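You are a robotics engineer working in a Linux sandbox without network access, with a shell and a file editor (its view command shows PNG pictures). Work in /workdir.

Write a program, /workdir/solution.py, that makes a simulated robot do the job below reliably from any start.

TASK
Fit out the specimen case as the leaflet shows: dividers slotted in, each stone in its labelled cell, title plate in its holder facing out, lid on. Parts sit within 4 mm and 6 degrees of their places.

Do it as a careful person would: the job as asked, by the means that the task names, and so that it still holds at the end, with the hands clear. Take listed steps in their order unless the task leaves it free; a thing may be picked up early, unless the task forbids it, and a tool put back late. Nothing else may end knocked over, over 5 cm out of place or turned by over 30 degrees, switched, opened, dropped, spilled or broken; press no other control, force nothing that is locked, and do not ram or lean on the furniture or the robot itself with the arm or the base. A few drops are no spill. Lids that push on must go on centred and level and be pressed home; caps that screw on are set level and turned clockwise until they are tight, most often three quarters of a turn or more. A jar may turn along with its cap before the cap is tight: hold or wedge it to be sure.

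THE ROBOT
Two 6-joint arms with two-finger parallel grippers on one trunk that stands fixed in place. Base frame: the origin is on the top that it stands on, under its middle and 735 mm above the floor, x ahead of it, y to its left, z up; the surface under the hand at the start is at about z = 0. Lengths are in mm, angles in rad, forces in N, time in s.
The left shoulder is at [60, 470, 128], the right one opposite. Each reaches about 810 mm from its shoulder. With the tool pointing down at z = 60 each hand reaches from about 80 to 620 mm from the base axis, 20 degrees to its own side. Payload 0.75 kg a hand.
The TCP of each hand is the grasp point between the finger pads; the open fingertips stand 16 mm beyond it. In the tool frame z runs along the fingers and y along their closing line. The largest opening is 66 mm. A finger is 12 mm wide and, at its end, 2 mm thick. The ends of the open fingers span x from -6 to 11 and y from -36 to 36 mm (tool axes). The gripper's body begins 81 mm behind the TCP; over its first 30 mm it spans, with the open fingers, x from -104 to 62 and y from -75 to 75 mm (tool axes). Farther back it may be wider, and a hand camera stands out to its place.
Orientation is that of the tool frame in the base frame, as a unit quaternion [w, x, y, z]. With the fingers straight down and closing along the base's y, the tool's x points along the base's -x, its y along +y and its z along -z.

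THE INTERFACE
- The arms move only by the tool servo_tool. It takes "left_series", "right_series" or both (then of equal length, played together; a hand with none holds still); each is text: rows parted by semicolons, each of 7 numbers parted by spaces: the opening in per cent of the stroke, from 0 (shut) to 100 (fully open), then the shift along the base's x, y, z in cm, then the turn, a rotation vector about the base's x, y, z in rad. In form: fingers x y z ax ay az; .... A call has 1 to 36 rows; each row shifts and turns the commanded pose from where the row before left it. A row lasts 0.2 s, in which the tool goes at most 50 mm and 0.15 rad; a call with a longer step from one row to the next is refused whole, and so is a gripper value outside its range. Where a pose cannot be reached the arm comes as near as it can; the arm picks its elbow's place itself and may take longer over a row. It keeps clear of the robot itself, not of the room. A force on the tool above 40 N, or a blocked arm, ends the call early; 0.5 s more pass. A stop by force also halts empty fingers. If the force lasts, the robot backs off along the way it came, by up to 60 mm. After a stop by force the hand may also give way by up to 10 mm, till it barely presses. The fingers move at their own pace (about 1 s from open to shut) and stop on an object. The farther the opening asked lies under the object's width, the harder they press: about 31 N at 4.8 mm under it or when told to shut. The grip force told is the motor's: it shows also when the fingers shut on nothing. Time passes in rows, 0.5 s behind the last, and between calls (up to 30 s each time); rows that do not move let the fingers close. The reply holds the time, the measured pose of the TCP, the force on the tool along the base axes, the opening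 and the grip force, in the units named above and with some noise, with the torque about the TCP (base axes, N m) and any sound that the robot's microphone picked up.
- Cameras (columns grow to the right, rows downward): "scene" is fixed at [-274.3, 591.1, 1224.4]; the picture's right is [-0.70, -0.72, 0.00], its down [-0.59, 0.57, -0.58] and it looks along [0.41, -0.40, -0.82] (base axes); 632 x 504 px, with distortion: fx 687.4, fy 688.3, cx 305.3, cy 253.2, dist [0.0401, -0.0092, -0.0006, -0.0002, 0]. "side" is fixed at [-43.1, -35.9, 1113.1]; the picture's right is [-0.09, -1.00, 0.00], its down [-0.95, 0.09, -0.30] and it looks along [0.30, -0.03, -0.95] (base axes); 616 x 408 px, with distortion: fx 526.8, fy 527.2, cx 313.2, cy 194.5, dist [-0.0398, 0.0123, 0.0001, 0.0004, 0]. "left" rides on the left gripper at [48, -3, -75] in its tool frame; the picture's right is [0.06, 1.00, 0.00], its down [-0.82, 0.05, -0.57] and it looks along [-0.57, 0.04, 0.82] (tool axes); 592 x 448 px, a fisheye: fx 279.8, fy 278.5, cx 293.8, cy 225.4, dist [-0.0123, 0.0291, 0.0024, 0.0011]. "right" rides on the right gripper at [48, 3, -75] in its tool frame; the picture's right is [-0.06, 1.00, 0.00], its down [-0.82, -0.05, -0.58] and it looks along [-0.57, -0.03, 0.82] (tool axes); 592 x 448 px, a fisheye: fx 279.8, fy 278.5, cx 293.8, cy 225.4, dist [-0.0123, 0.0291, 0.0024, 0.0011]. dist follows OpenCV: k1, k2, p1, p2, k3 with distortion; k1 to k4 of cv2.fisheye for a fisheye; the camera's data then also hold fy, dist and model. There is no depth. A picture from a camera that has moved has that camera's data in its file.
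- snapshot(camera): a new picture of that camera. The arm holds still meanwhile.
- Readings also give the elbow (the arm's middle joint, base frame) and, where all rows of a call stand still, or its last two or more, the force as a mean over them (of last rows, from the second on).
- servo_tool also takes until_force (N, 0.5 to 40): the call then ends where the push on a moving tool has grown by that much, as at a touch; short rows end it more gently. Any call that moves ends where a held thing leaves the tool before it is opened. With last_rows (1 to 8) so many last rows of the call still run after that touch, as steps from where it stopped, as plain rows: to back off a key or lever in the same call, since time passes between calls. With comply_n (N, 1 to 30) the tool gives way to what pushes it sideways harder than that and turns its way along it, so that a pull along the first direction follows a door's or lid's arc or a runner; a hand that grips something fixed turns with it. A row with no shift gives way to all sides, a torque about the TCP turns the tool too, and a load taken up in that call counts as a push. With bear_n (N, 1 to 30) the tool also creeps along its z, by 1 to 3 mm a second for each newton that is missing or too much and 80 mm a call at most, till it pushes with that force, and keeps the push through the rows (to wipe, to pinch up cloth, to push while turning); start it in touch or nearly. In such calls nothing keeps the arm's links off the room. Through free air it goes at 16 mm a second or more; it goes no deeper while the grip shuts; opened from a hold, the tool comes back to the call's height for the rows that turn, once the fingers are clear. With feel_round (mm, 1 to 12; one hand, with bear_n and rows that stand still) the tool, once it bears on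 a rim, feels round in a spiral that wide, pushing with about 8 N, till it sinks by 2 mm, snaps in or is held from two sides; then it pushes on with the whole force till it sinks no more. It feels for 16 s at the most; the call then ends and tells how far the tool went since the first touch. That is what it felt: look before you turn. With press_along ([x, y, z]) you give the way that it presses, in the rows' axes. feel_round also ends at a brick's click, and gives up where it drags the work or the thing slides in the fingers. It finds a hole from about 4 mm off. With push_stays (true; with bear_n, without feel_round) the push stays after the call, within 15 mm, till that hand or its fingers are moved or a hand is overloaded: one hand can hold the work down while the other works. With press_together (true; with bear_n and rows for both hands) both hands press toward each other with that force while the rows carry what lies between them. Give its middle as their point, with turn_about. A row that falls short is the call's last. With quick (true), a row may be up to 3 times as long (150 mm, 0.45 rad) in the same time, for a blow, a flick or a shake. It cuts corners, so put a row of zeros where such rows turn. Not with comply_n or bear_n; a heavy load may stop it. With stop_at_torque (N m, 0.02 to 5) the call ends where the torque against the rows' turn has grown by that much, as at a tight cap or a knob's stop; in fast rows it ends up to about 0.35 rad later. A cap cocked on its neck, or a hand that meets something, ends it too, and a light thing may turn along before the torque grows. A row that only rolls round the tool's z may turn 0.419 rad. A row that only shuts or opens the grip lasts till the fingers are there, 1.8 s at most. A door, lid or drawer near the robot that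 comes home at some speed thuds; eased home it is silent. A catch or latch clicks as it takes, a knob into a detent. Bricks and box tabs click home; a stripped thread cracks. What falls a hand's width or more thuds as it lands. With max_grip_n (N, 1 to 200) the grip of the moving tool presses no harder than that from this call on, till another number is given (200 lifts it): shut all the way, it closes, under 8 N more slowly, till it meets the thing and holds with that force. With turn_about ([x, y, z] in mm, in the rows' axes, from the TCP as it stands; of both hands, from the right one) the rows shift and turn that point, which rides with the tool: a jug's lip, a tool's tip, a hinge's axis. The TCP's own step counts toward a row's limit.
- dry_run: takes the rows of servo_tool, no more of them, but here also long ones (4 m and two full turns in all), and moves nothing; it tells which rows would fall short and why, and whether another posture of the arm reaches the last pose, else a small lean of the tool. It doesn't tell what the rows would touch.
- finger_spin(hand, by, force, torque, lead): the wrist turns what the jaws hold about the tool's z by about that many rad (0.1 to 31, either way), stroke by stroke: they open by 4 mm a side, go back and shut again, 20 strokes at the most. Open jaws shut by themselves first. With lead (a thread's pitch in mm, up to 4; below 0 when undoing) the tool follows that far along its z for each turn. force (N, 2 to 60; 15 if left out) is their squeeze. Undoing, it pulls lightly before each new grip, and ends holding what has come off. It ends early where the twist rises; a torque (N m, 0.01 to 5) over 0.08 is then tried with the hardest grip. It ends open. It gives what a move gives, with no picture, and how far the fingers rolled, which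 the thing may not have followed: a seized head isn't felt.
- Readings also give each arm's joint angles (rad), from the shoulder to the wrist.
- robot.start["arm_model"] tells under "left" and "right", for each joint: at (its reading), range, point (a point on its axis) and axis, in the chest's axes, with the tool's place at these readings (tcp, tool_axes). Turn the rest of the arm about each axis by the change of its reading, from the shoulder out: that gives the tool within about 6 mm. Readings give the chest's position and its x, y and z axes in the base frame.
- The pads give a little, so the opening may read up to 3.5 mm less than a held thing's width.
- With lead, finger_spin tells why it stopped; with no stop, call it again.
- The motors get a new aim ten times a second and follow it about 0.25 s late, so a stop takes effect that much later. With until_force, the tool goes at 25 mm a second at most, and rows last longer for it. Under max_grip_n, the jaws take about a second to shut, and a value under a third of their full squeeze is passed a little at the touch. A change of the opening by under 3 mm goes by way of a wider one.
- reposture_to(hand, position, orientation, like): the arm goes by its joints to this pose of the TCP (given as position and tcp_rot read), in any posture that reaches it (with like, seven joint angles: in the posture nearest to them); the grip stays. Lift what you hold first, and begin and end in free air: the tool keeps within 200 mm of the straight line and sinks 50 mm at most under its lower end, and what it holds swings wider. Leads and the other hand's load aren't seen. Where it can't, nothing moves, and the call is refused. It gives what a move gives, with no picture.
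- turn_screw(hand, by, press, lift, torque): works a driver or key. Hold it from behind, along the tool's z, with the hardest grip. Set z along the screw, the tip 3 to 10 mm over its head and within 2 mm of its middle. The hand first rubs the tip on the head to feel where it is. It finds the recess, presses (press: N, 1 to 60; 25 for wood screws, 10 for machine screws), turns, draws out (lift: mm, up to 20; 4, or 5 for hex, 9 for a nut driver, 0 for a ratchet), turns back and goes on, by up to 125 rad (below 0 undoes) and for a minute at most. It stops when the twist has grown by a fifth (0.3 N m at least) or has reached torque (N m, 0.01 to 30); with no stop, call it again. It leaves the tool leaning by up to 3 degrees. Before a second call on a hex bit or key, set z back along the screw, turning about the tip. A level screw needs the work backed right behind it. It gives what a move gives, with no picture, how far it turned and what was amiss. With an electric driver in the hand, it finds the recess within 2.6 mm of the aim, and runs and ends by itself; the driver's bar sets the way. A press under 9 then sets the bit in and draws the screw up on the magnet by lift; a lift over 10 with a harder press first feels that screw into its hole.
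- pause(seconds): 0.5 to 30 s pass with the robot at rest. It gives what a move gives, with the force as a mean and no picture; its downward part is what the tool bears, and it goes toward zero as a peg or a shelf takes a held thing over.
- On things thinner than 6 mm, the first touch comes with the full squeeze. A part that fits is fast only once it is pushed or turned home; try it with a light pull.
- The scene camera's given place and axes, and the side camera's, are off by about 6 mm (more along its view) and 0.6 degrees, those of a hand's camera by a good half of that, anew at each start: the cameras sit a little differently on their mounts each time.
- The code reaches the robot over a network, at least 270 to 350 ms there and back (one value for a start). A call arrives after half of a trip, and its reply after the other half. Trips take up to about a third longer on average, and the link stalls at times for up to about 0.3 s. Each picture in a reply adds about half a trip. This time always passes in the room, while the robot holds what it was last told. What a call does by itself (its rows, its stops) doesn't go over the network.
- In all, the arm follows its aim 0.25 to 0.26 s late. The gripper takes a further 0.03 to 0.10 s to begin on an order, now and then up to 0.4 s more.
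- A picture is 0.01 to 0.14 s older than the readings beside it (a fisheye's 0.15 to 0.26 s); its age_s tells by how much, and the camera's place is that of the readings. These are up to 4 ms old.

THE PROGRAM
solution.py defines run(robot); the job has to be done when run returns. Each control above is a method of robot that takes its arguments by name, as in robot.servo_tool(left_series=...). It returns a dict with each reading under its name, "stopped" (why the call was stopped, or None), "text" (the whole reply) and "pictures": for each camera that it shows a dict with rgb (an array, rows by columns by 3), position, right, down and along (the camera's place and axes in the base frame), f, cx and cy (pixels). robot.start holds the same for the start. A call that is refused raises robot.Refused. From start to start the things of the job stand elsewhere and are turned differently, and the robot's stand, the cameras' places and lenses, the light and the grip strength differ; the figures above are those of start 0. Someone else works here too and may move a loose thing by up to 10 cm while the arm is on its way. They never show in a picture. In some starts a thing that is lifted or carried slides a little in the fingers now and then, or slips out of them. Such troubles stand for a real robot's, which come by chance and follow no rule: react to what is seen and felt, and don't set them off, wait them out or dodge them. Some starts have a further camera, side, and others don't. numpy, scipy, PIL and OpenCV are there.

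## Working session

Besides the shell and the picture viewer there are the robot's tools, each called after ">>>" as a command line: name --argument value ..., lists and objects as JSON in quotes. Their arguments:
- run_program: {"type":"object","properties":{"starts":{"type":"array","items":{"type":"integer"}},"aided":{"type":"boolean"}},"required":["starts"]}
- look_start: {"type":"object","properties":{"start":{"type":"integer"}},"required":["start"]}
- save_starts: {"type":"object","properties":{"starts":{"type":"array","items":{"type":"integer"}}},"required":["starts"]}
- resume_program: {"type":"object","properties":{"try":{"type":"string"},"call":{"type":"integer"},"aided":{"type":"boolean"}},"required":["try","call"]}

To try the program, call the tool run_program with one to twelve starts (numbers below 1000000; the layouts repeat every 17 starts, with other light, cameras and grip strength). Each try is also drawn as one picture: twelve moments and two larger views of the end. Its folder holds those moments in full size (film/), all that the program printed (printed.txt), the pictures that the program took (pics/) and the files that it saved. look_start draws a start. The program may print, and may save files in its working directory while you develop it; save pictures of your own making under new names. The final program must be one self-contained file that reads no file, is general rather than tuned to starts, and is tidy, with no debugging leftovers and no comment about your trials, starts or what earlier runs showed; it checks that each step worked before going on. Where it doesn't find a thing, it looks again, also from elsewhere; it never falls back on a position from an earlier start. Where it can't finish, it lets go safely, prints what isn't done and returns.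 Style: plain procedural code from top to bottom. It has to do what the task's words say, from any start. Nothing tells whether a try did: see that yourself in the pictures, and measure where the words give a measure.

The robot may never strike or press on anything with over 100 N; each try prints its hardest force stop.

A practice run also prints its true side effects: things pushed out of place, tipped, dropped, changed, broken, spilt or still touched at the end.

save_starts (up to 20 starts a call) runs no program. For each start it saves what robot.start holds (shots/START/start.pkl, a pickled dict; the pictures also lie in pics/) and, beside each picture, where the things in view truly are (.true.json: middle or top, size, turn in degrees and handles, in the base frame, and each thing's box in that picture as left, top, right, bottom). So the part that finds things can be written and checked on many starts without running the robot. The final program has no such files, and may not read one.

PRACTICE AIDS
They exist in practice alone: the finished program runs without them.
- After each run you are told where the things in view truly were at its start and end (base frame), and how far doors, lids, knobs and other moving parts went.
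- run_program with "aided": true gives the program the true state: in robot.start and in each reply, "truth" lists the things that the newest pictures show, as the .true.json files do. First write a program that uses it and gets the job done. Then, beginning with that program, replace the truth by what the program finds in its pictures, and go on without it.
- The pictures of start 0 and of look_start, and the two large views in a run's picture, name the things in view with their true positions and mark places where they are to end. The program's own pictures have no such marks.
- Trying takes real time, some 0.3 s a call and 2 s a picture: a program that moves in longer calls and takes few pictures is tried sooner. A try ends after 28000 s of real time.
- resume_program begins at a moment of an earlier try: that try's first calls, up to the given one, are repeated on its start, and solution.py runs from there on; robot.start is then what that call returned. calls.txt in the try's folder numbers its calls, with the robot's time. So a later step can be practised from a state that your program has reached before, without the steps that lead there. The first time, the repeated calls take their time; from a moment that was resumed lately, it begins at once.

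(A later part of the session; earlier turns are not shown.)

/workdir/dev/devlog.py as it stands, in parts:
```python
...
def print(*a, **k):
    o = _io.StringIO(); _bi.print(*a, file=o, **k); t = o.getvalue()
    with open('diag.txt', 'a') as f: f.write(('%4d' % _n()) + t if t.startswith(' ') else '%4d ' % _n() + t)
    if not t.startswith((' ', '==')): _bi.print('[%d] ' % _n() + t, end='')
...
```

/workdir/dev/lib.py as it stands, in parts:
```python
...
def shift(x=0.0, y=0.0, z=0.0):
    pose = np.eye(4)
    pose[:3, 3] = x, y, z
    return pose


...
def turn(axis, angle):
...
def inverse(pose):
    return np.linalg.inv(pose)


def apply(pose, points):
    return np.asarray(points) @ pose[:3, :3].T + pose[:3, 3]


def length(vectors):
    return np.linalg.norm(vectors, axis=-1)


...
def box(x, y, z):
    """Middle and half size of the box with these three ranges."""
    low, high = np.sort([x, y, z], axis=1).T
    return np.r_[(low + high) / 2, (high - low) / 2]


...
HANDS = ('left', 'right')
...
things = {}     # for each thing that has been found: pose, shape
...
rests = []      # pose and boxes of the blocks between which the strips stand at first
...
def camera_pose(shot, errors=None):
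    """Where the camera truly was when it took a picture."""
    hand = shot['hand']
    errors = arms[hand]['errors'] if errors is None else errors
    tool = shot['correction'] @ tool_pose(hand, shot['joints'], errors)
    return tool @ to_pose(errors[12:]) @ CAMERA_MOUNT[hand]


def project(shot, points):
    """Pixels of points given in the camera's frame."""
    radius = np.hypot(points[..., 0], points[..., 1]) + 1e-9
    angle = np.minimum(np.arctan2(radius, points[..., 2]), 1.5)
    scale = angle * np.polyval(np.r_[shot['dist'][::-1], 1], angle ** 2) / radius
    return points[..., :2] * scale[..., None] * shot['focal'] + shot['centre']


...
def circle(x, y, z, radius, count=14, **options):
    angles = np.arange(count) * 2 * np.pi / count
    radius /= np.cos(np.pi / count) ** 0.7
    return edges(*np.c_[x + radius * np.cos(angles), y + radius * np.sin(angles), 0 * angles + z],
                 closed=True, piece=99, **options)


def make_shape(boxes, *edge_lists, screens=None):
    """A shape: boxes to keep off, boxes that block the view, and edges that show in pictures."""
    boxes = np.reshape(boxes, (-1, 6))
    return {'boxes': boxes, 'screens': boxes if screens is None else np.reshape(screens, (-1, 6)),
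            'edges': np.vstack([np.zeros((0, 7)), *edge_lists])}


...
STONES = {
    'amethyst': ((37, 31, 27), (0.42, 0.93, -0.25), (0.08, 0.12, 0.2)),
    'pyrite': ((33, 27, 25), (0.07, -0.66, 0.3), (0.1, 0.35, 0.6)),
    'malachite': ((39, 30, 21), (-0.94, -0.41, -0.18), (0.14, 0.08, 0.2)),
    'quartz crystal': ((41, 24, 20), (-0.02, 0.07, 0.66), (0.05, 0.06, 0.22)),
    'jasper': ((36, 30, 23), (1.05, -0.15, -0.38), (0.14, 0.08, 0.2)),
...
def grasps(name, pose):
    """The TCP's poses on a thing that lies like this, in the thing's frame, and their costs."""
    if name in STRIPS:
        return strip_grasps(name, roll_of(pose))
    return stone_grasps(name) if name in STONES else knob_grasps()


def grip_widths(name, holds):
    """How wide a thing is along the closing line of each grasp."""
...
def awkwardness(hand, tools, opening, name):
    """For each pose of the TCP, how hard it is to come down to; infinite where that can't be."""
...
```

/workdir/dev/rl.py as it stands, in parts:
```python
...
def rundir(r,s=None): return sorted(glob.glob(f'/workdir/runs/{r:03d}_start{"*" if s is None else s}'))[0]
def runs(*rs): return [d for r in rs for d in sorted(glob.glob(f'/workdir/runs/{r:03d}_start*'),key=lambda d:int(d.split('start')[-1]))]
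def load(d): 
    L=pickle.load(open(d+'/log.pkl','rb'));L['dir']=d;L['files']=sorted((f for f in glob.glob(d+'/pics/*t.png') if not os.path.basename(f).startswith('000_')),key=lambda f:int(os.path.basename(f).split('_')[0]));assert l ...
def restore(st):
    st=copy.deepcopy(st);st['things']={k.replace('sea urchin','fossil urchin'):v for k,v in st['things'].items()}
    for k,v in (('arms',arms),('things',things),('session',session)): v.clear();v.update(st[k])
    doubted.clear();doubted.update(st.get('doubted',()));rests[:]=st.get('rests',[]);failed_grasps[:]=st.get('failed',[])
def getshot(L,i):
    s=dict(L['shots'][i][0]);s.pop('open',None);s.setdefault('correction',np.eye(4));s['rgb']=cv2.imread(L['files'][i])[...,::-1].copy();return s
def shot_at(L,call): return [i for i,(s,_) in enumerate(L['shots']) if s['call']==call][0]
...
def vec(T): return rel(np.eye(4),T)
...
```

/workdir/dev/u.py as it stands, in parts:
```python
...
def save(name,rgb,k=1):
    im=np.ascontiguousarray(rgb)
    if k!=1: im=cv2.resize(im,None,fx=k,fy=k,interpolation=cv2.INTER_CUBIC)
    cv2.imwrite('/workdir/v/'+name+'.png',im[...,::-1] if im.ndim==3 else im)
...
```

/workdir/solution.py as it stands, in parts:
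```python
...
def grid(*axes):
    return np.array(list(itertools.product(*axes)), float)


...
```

View /workdir/runs/022_start210/film.png

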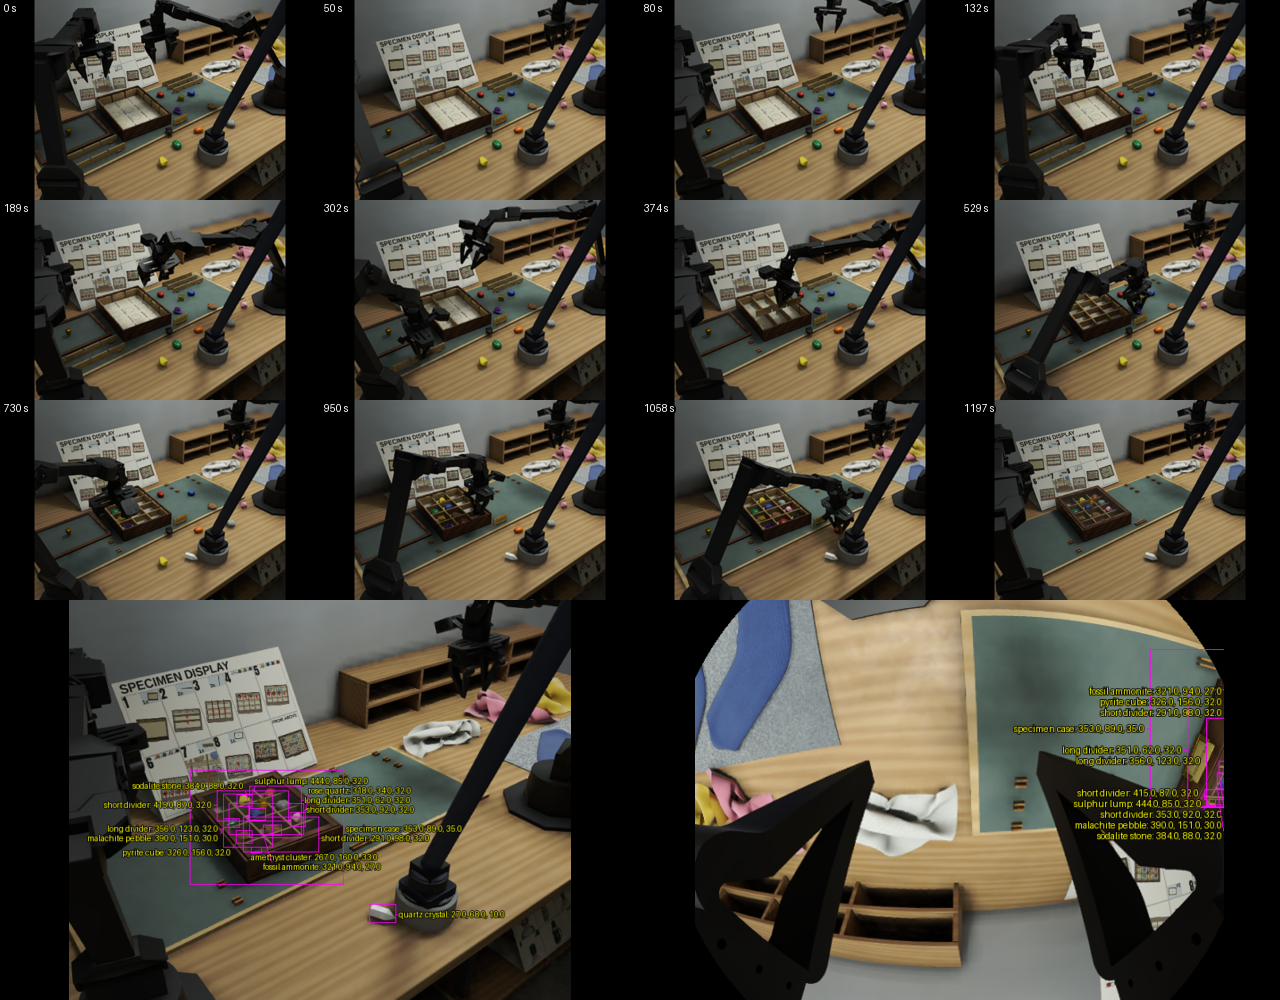

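```bash
cd /workdir/dev; export OMP_NUM_THREADS=1; cat > w7.py <<'E'
"""hand pictures of a try between two numbers"""
import glob,sys,os,cv2,numpy as np,u,json
d=glob.glob('/workdir/runs/%03d_start%s'%(int(sys.argv[1]),sys.argv[2]))[0]
n=lambda f:int(os.path.basename(f).split('_')[0])
fs=sorted((f for f in glob.glob(d+'/pics/*.png') if int(sys.argv[3])<=n(f)<=int(sys.argv[4])),key=n)
ims=[]
for f in fs:
    im=cv2.imread(f)[...,::-1];im=np.uint8(255*(im/255.)**.8)
    if os.path.exists(f[:-3]+'json'): j=json.load(open(f[:-3]+'json'));print(os.path.basename(f),j.get('position'),j.get('along'))
    ims.append(cv2.putText(im,os.path.basename(f),(5,20),0,.6,(255,0,255),2))
u.save('a',u.grid(ims,3))
E
python w7.py 22 210 291 320; sed -n 250,290p ../runs/022_start210/calls.txt | tr '\n' ';'; sed -n '/^def clearance/,/^def hover_pose/p' ../solution.py; grep -n "MAST" ../solution.py
```

```text
291_left.png [383.5, 101.3, 164.7] [0.0652, 0.56, -0.8259]
293_right.png [224.4, -420.0, 164.6] [0.5156, -0.2258, -0.8265]
304_left.png [72.7, 30.8, 164.8] [0.5125, 0.2711, -0.8147]
311_left.png [64.0, 117.1, 292.8] [0.5693, -0.0127, -0.8221]
313_left.png [109.0, -3.1, 297.3] [0.3529, 0.1912, -0.9159]
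316_left.png [0.2, 86.5, 296.2] [-0.1669, 0.1015, -0.9807]
318_left.png [133.1, 88.1, 296.9] [-0.1531, 0.1044, -0.9827]
320_left.png [195.5, 237.1, 216.9] [-0.3571, 0.0511, -0.9327]
250 650.4 s snapshot;251 653.3 s servo_tool;252 653.7 s snapshot;253 657.0 s servo_tool;254 659.0 s servo_tool;255 662.2 s servo_tool;256 670.4 s servo_tool;257 673.4 s servo_tool;258 675.3 s servo_tool;259 678.4 s servo_tool;260 683.8 s servo_tool;261 687.6 s servo_tool;262 688.0 s snapshot;263 691.5 s servo_tool;264 693.8 s servo_tool;265 696.1 s servo_tool;266 699.1 s servo_tool;267 702.3 s servo_tool;268 702.6 s snapshot;269 706.1 s servo_tool;270 706.5 s snapshot;271 715.1 s servo_tool;272 719.0 s servo_tool;273 719.4 s snapshot;274 723.1 s servo_tool;275 723.5 s snapshot;276 727.0 s servo_tool;277 727.4 s snapshot;278 730.3 s servo_tool;279 730.7 s snapshot;280 734.8 s servo_tool;281 735.2 s snapshot;282 738.8 s servo_tool;283 739.2 s snapshot;284 743.7 s servo_tool;285 744.1 s snapshot;286 747.6 s servo_tool;287 749.7 s servo_tool;288 752.8 s servo_tool;289 760.3 s servo_tool;290 765.0 s servo_tool;def clearance(hand, joints, balls=None, ignore=(), floor=LOOSE_TOP, other_arm=True):
    """For each row of joint angles, how near the arm comes to anything (60 mm at most)."""
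    balls = present_balls(hand) if balls is None else balls
    middles, radii = arm_balls(hand, joints, balls)
    room = np.minimum((middles[..., 2] - radii).min(axis=1) - floor, base_gap(hand, joints, balls))
    room = np.minimum(room, arm_gap(hand, middles, radii) if other_arm else 60).clip(max=60)
    points = np.float32(middles.reshape(-1, 3).T.copy())
    obstacles = [(np.eye(4), FIXTURES), (np.eye(4), STANDS[hand]), *rests]
    obstacles += [(thing['pose'], thing['shape']['boxes']) for name, thing in things.items()
                  if name not in (*ignore, *doubted, arms[hand]['held'])]
    for pose, boxes in obstacles:
        back, boxes = np.float32(inverse(pose)), np.float32(boxes).T.copy()
        local = back[:3, :3] @ points + back[:3, 3:]
        low, high = (boxes[:3] - boxes[3:]).min(axis=1), (boxes[:3] + boxes[3:]).max(axis=1)
        beyond = np.maximum(low[:, None] - local, local - high[:, None]).max(axis=0)
        near = np.flatnonzero(beyond.reshape(len(room), -1) - radii < room[:, None])
        local = local.take(near, axis=1)[:, None]
        away = distance_from(np.abs(local - boxes[:3, :, None]) - boxes[3:, :, None])
        np.minimum.at(room, near // len(radii), away.min(axis=0) - radii[near % len(radii)])
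    return room


def arm_gap(hand, middles, radii):
    """For each pose, the distance of an arm's balls from the other arm as that stands now."""
    other = OTHER[hand]
    theirs, sizes = arm_balls(other, arms[other]['joints'], hand_balls(arms[other]['width']))
    return ball_distance(middles, radii, theirs[0], sizes)


def ball_distance(middles, radii, others, other_radii):
    """For each pose, the least distance of its balls from a set of other balls."""
    keep, keep_other = thinned(radii), thinned(other_radii)
    apart = length(middles[:, keep, None] - others[keep_other])
    return (apart - np.maximum(radii[keep, None], 4) - np.maximum(other_radii[keep_other], 4)
            ).min(axis=(1, 2))


def thinned(radii):
    """Selects all true balls, and every fifth of those that are mere points."""
    return (radii > 0) | (np.arange(len(radii)) % 5 == 0)


def rest_joints(hand):
    return joints_for(hand, shift(260, 400 * SIDE[hand], 230) @ POINTING_DOWN)


def free_path(hand, goal):
    """A dense path of joint angles to the goal that keeps off everything known, or None."""
    start = arms[hand]['joints']

    def raised(joints, up, least=0.0):
        tool = tool_pose(hand, joints)
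        for back in np.linspace(least, 0.4, 9):
            inward = (SHOULDER[hand][:2, 3] - tool[:2, 3]) * back
            higher = joints_for(hand, shift(*inward, up) @ tool)
            if joint_margin(higher) > 0:
                return higher
        return joints

    routes = [[]]
    for via in ([], [rest_joints(hand)]):
        for up, back in ((13, 0), (22, 0), (40, 0), (10, 0.25), (90, 0), (60, 0.25), (150, 0),
                         (120, 0.25)):
            first, last = raised(start, up, back), raised(goal, up, back)
            routes += [[*via, last], [first, *via], [first, *via, last]]
    ends = clearance(hand, [start, goal]) - 2
    for route in routes if ends[1] > 2 else ():
        corners = [start, *route, goal]
        path = np.vstack([np.linspace(a, b, 2 + int(np.abs(b - a) @ [40, 40, 30, 15, 15, 10]))
                          for a, b in zip(corners, corners[1:])])
        places = links(hand, path)[1][:, :3, 3]
        wanted = np.minimum(ends[0] + length(places - places[0]) / 5,
                            ends[1] + length(places - places[-1]) / 5)
        if (clearance(hand, path) > np.minimum(wanted, 22)).all():
            return path
    return None


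def travel(hand, goal):
    """Take the arm through free air to these joint angles; the other arm makes room."""
    other = OTHER[hand]
    path = free_path(hand, goal)
    crowded = path is None or arm_gap(hand, *arm_balls(hand, goal, present_balls(hand)))[0] < 50
    if crowded and not arms[other]['held']:
        aside = free_path(other, rest_joints(other))
        if aside is not None:
            follow(other, paced(other, aside, 40))
            path = free_path(hand, goal)
    if path is None:
        raise Trouble(f'the {hand} arm has no free way')
    if follow(hand, paced(hand, path, 24 if arms[hand]['held'] else 40)):
        raise Trouble(f'the {hand} arm was stopped on its way')


def rest(hand):
    if np.abs(arms[hand]['joints'] - rest_joints(hand)).max() > 0.1:
        travel(hand, rest_joints(hand))


def hover_pose(hand, tool):
```

View /workdir/v/a.png

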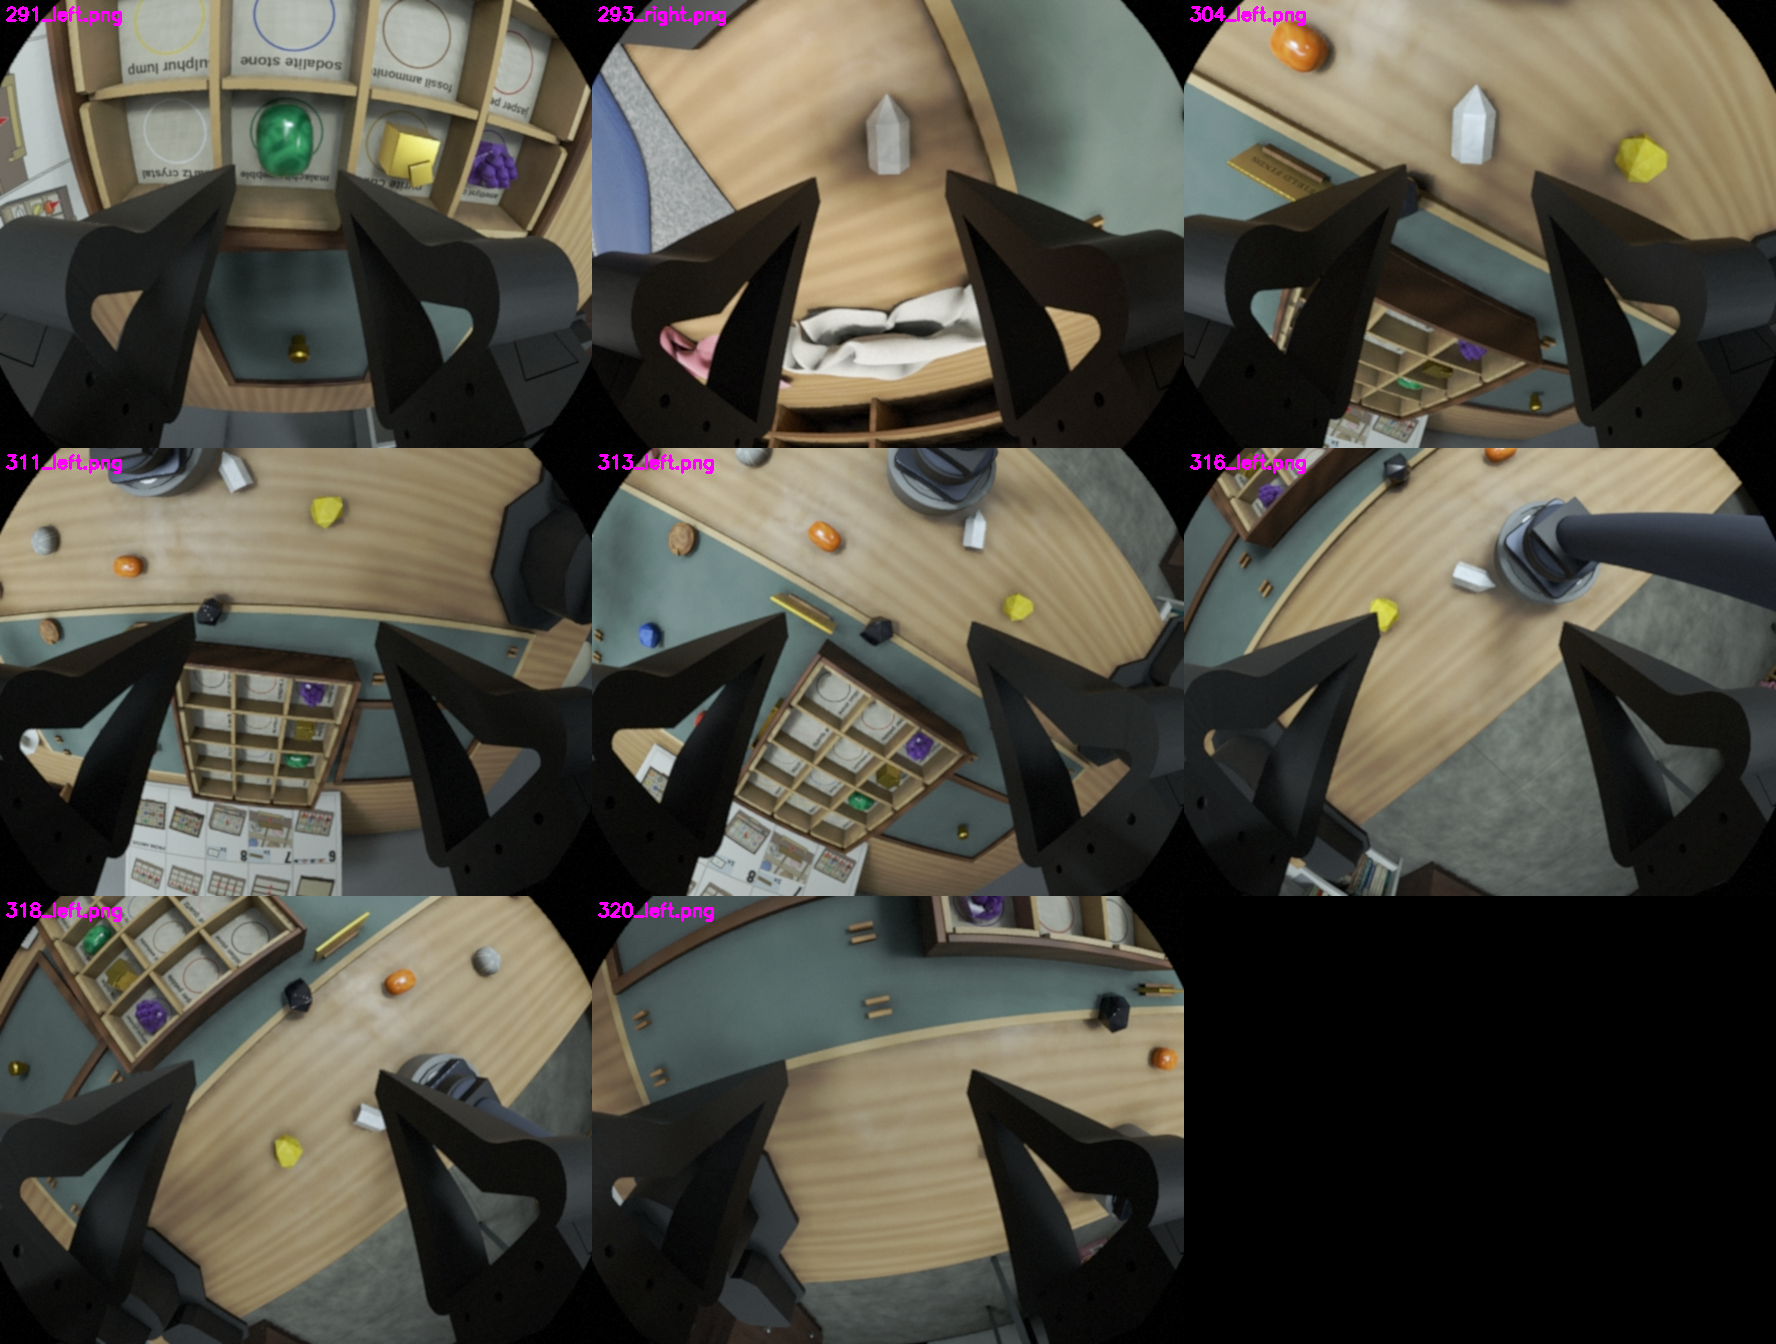

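```bash
cd /workdir; grep -n "FIXTURES\|STANDS\|LOOSE_TOP" solution.py; sed -n '/^# Keeping\|^LOOSE_TOP/,/^def clearance/p' solution.py | head -120; sed -n '/^def hover_pose/,/^# ------/p' solution.py; ls parts; cat dev/build.py dev/x6.py dev/ed.py
```

```text
300:LOOSE_TOP, HOVER = 50.0, 74.0    # no way leads lower than the one; hands wait at the other
304:FIXTURES = np.array([box((-56, 56), (-56, 56), (0, 70)), box((-30, 30), (-30, 30), (0, 1100))])
305:STANDS = {hand: [(68, 470 * SIDE[hand], 11, x, y, 11) for x, y in ((100, 42), (72, 72), (42, 100))]
365:def clearance(hand, joints, balls=None, ignore=(), floor=LOOSE_TOP, other_arm=True):
372:    obstacles = [(np.eye(4), FIXTURES), (np.eye(4), STANDS[hand]), *rests]
593:    blocked = behind(eye, points, FIXTURES, 0)
1060:    places += [(np.eye(4), np.array(foot)) for foot in (FIXTURES, *STANDS.values())]
# Keeping clear of things
# --------------------------------------------------------------------------

MAT_TOP = 9.0
LOOSE_TOP, HOVER = 50.0, 74.0    # no way leads lower than the one; hands wait at the other
BODY_BALLS = np.array(
    [(0, y, -104, 30) for y in (-50, 0, 50)] + [(50, 0, -88, 18), (0, 0, -150, 46)]
    + [(x, y, -120, 34) for x in (-35, -75) for y in (-20, 20)] + [(0, 0, -205, 58)], float)
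FIXTURES = np.array([box((-56, 56), (-56, 56), (0, 70)), box((-30, 30), (-30, 30), (0, 1100))])
STANDS = {hand: [(68, 470 * SIDE[hand], 11, x, y, 11) for x, y in ((100, 42), (72, 72), (42, 100))]
          for hand in HANDS}
BASE_RADIUS, BASE_TOP = 108.0, 84.0     # the robot keeps each hand this far off its own arm's base


def finger_points(opening, side):
    """Corners of one finger's outline at several heights, in the tool frame."""
    return np.array([(x, side * (opening / 2 + y), 16 - up)
                     for up in (0, 6, 12, 18, 24, 30, 36, 44, 52, 61, 74)
                     for x in (-1.5 - 0.42 * up, 4, 9 + 0.2 * up if up < 60 else 31)
                     for y in (0.11 * up, 0.5 + 0.47 * up)])


def hand_balls(opening, load=None):
    """Balls (x, y, z, radius in the tool frame) that cover the hand and what it holds."""
    points = [finger_points(opening, side) for side in (-1, 1)]
    points = np.vstack(points + ([] if load is None else [load]))
    carriages = [(0, side * (opening / 2 + 14), -68, 28) for side in (-1, 1)]
    return np.vstack([np.c_[points, np.zeros(len(points))], carriages, BODY_BALLS])


def carried_points(name, in_hand):
    """Points all over a thing's boxes, in the frame of the hand that holds it."""
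    return apply(in_hand, np.vstack([
        grid(*[np.linspace(m - h, m + h, 2 + int(h / 12)) for m, h in zip(part[:3], part[3:])])
        for part in things[name]['shape']['boxes']]))


def arm_balls(hand, joints, balls):
    """Middles (pose, ball, xyz) and radii of the balls that cover an arm."""
    errors = arms[hand]['errors']
    elbow, tool = to_pose(errors[6:12]) @ np.array(links(hand, np.atleast_2d(joints) + errors[:6]))
    in_hand = balls[:, :3] @ tool[:, :3, :3].transpose(0, 2, 1) + tool[:, None, :3, 3]
    along = np.linspace(0, 1, 6)[:, None]
    joint = elbow[:, None, :3, 3]
    forearm = joint + along * FOREARM * elbow[:, None, :3, 0]
    upper = joint + 0.8 * along * (SHOULDER[hand][:3, 3] - joint)
    return np.concatenate([in_hand, forearm, upper], axis=1), np.r_[balls[:, 3], [50] * 12]


def present_balls(hand):
    """The balls of a hand with its present opening and load."""
    arm = arms[hand]
    load = carried_points(arm['held'], arm['in_hand']) if arm['held'] else None
    return hand_balls(max(arm['width'], arm['opening']), load)


def distance_from(beyond):
    """The distance from a body, given how far points lie beyond its faces along each axis."""
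    return np.sqrt((np.maximum(beyond, 0) ** 2).sum(axis=0)) + np.minimum(beyond.max(axis=0), 0)


def base_gap(hand, joints, balls):
    """For each row of joint angles, how near the hand comes to its own arm's base."""
    tool = links(hand, np.atleast_2d(joints))[1]
    x, y, z = (tool[:, :3, :3] @ balls[:, :3].T + tool[:, :3, 3:]).transpose(1, 0, 2)
    aside = np.sqrt((x - SHOULDER[hand][0, 3]) ** 2 + (y - SHOULDER[hand][1, 3]) ** 2)
    return (distance_from(np.array([aside - BASE_RADIUS, z - BASE_TOP])) - balls[:, 3]).min(axis=1)


def clearance(hand, joints, balls=None, ignore=(), floor=LOOSE_TOP, other_arm=True):
def hover_pose(hand, tool):
    """The tool pose above this one at which the hand and its load clear the case and the base."""
    balls = present_balls(hand)
    tool = shift(z=max(HOVER - (apply(tool, balls[:, :3])[:, 2] - balls[:, 3]).min(), 0)) @ tool
    outward = tool[:2, 3] - SHOULDER[hand][:2, 3]
    missing = max(35 - base_gap(hand, joints_for(hand, tool), balls)[0], 0)
    return shift(*outward / length(outward) * missing) @ tool


def rise(hand):
    """Lift a hand out from among the things on the table."""
    goal = hover_pose(hand, tool_pose(hand))
    if goal[2, 3] > tool_pose(hand)[2, 3] + 5 and slide(hand, goal, step=14):
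        raise Trouble(f'the {hand} hand was stopped on its way up')


# --------------------------------------------------------------------------
10_geometry.py
20_arms.py
30_room.py
40_pictures.py
45_shapes.py
50_fit.py
60_calibrate.py
70_search.py
75_stones.py
80_locate.py
85_plan.py
90_steps.py
95_run.py
"""build.py [final | lib | extra files...] -> ../solution.py from parts; also lib.py for offline use"""
import sys,glob,re
src=''.join(open(f).read() for f in sorted(glob.glob('/workdir/parts/*.py')))
open('/workdir/dev/lib.py','w').write(src)
clean=re.sub(r"(?m)^ *print\('   .*\n",'',src).rstrip()+'\n'
open('/workdir/dev/clean.py','w').write(clean)
if sys.argv[1:]==['final']: open('/workdir/solution.py','w').write(clean)
elif sys.argv[1:]!=['lib']:
    open('/workdir/solution.py','w').write(src.rstrip()+'\n'+''.join('\n\n'+open(f).read() for f in sys.argv[1:]))
def run(robot):
    begin(robot)
    explore()
    mat = things['mat']
    def edge(n):
        p = apply(inverse(mat['pose']), things[n]['pose'][:3, 3])
        return abs(max(abs(p[0]) - 159.5, abs(p[1]) - 440) - 12)
    names = sorted(filter(is_known, STONES), key=edge)
    print('near edge', [(n, round(float(edge(n)))) for n in names[:4]])
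    for n in DIVIDERS:
        note(n + ' ghost' if False else n, things[n]['pose']) if n in things else None
        things['ghost ' + n] = {'shape': SHAPES[n], 'pose': in_case(seat(n)), 'seat': seat(n)}
    for name in names[:2]:
        if edge(name) < 12: put_in_place(name)
    for hand in HANDS: rest(hand)
def sub(f,a,b,c=1):
    p='/workdir/parts/'+f;s=open(p).read();assert a in s,(f,a);open(p,'w').write(s.replace(a,b,c))
def between(f,a,b,new):
    p='/workdir/parts/'+f;s=open(p).read();i=s.index(a);j=s.index(b,i) if b else len(s);open(p,'w').write(s[:i]+new+s[j:])
```

```bash
cd /workdir/dev; export OMP_NUM_THREADS=1; python build.py lib; cat > m6.py <<'E'
from rl import *
ims=[]
for d in runs(19)[:6]:
    L=load(d);restore(L['marks'][1][2]);best=[]
    for i,(s,_) in enumerate(L['shots'][:40]):
        s=dict(s);s.setdefault('correction',np.eye(4));cam=camera_pose(s);p=apply(inverse(cam),np.array([0,0,20.]))
        if p[2]>0:
            px=project(s,p[None])[0]
            if 80<px[0]<510 and 40<px[1]<230: best.append((length(p),i,cam[2,3]))
    best.sort()
    for _,i,z in best[:2]:
        s=getshot(L,i);cam=camera_pose(s);im=(255*(s['rgb']/255.)**.6).astype(np.uint8);k=4
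        im=cv2.resize(im,None,fx=k,fy=k,interpolation=cv2.INTER_CUBIC)
        a=np.linspace(0,2*np.pi,60)
        for r,z,col in ((48,0,(255,0,0)),(48,30,(0,255,0)),(25,80,(0,255,255))):
            px=(project(s,apply(inverse(cam),np.c_[r*np.cos(a),r*np.sin(a),z+0*a]))+.5)*k-.5
            for q in px: cv2.circle(im,np.int32(q).tolist(),1,col,-1)
        c=np.int32(project(s,apply(inverse(cam),np.array([[0,0,30.]])))[0]*k)
        im=cv2.copyMakeBorder(im,300,300,300,300,0)[c[1]+60:c[1]+540,c[0]+60:c[0]+540].copy()
        ims.append(cv2.putText(im,d[-3:]+' '+str(np.int32(cam[:3,3])),(5,20),0,.6,(255,0,255),2))
u.save('a',u.grid(ims,4))
E
python m6.py
```

```text
(no output)
```

View /workdir/v/a.png

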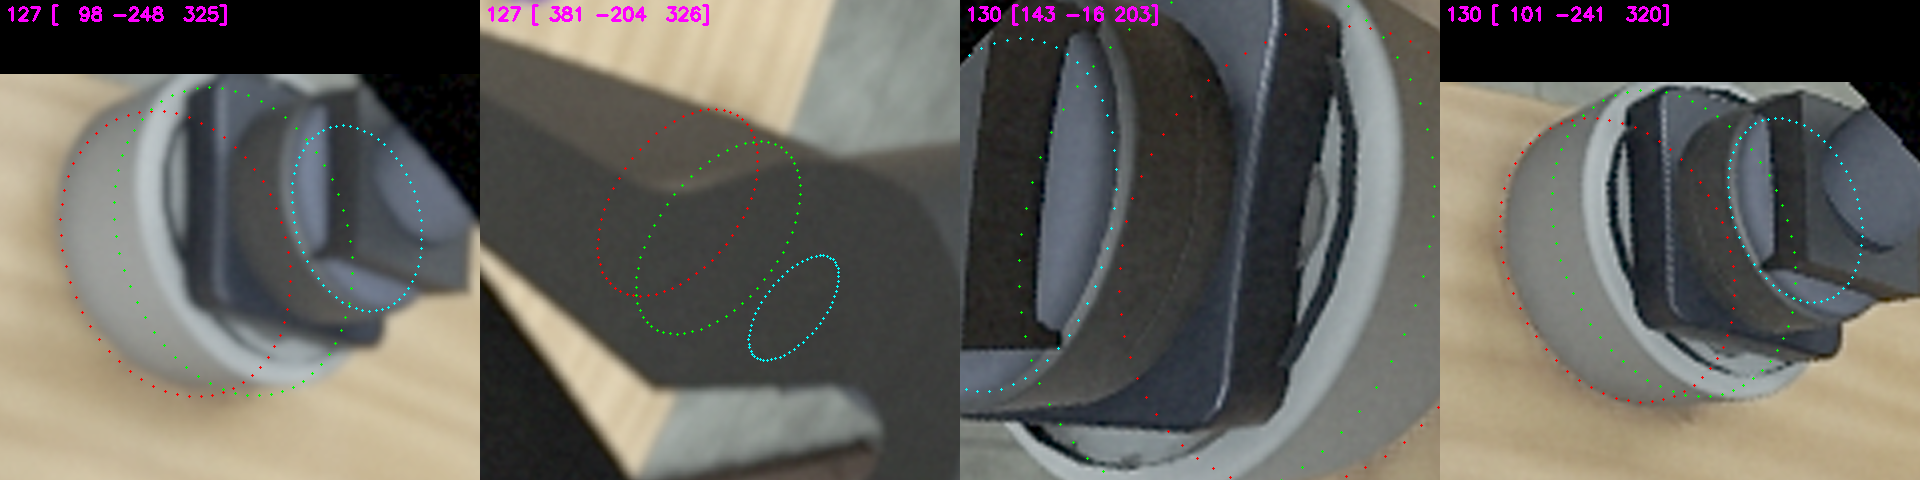

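```bash
cd /workdir/dev; export OMP_NUM_THREADS=1; cat > m7.py <<'E'
from rl import *
import lib,sys
L=load(rundir(19,127)) if glob.glob('/workdir/runs/019_start127') else None
restore(L['marks'][1][2])
for n in list(things):
    if n not in ('case','mat','leaflet'): del things[n]
rests[:]=[]
print(vec(things['case']['pose']))
def octagon(r,z0,z1): return [(0,0,(z0+z1)/2,x*r,y*r,(z1-z0)/2) for x,y in ((.966,.259),(.866,.5),(.707,.707),(.5,.866),(.259,.966))]
NEW=np.array(octagon(52,0,58)+[box((-34,34),(-34,34),(0,120)),box((-30,30),(-30,30),(0,1100))])
def put(name,x,y,a):
    size=STONES[name][0];an=np.arange(24)*np.pi/24
    w=np.hypot(size[1]*np.cos(an),size[0]*np.sin(an))
    things[name]={'shape':make_shape([(0,0,0,w[12]/2-1,w[0]/2-1,size[2]/2)]),'widths':w,'pose':shift(x,y,size[2]/2)@turn('z',a)}
def can(name):
    holds,costs=grasps(name,things[name]['pose']);tools,w=things[name]['pose']@holds,grip_widths(name,holds);best=np.inf
    for opening in (w.min()+9,w.max()+9):
        ok=opening-w>8.9
        for hand in HANDS: best=min(best,(costs[ok]+awkwardness(hand,tools[ok],opening,name)).min())
    return best
print({k:v[0] for k,v in STONES.items()})
for tag,F in (('old',lib.FIXTURES),('new',NEW)):
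    lib.FIXTURES=F
    put('quartz crystal',27,68,np.radians(-153));print(tag,can('quartz crystal'));del things['quartz crystal']
    for name,rel_ in (('jasper',.8),('quartz crystal',0),('quartz crystal',.8),('quartz crystal',1.57)):
        print(name,rel_)
        for r in (68,75,85,100):
            row=[]
            for b in np.radians((0,25,50,70,90,110)):
                put(name,r*np.cos(b),r*np.sin(b),b+rel_);row.append(can(name))
            print('  ',r,np.round(row))
        del things[name]
E
time python m7.py
```

```text
[393.52 -48.03  19.38   0.11   0.15  -0.11]
{'amethyst': (37, 31, 27), 'pyrite': (33, 27, 25), 'malachite': (39, 30, 21), 'quartz crystal': (41, 24, 20), 'jasper': (36, 30, 23), 'ammonite': (39, 37, 16), 'sodalite': (36, 31, 25), 'sulphur': (35, 31, 26), 'obsidian': (36, 28, 22), 'rose quartz': (35, 30, 25), 'fossil urchin': (38, 36, 22), 'carnelian': (38, 27, 21)}
old 19.307368688799578
jasper 0.8
   68 [ 3. inf  7. inf 13. inf]
   75 [3. 5. 3. 5. 4. 6.]
   85 [2. 3. 3. 3. 3. 4.]
   100 [2. 2. 2. 2. 2. 2.]
quartz crystal 0
   68 [ 2. inf  3. inf inf 29.]
   75 [2. 5. 2. 5. 4. 4.]
   85 [1. 2. 2. 3. 4. 3.]
   100 [1. 1. 1. 2. 3. 2.]
quartz crystal 0.8
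   68 [ 6. 33.  7. inf 31. inf]
   75 [4. 9. 5. 6. 6. 9.]
   85 [3. 6. 5. 4. 3. 5.]
   100 [2. 3. 4. 2. 2. 3.]
quartz crystal 1.57
   68 [ 9. inf 10. inf inf 34.]
   75 [ 9.  8.  9. 10. 10. 10.]
   85 [8. 6. 8. 7. 8. 9.]
   100 [6. 4. 6. 5. 5. 5.]
new 1.9366571817887979
jasper 0.8
   68 [2. 3. 4. 4. 3. 3.]
   75 [2. 2. 4. 3. 3. 2.]
   85 [1. 1. 3. 3. 2. 2.]
   100 [1. 1. 2. 2. 2. 2.]
quartz crystal 0
   68 [2. 2. 3. 3. 4. 3.]
   75 [2. 2. 3. 3. 4. 3.]
   85 [1. 2. 2. 2. 3. 3.]
   100 [1. 1. 1. 2. 3. 2.]
quartz crystal 0.8
   68 [3. 4. 7. 6. 4. 4.]
   75 [2. 3. 5. 3. 2. 2.]
   85 [1. 2. 5. 3. 2. 2.]
   100 [1. 1. 3. 2. 2. 2.]
quartz crystal 1.57
   68 [7. 8. 9. 8. 8. 9.]
   75 [7. 6. 7. 7. 7. 7.]
   85 [5. 4. 4. 4. 5. 5.]
   100 [3. 2. 2. 2. 2. 3.]
real	0m4.763s
user	0m4.560s
sys	0m0.200s
```

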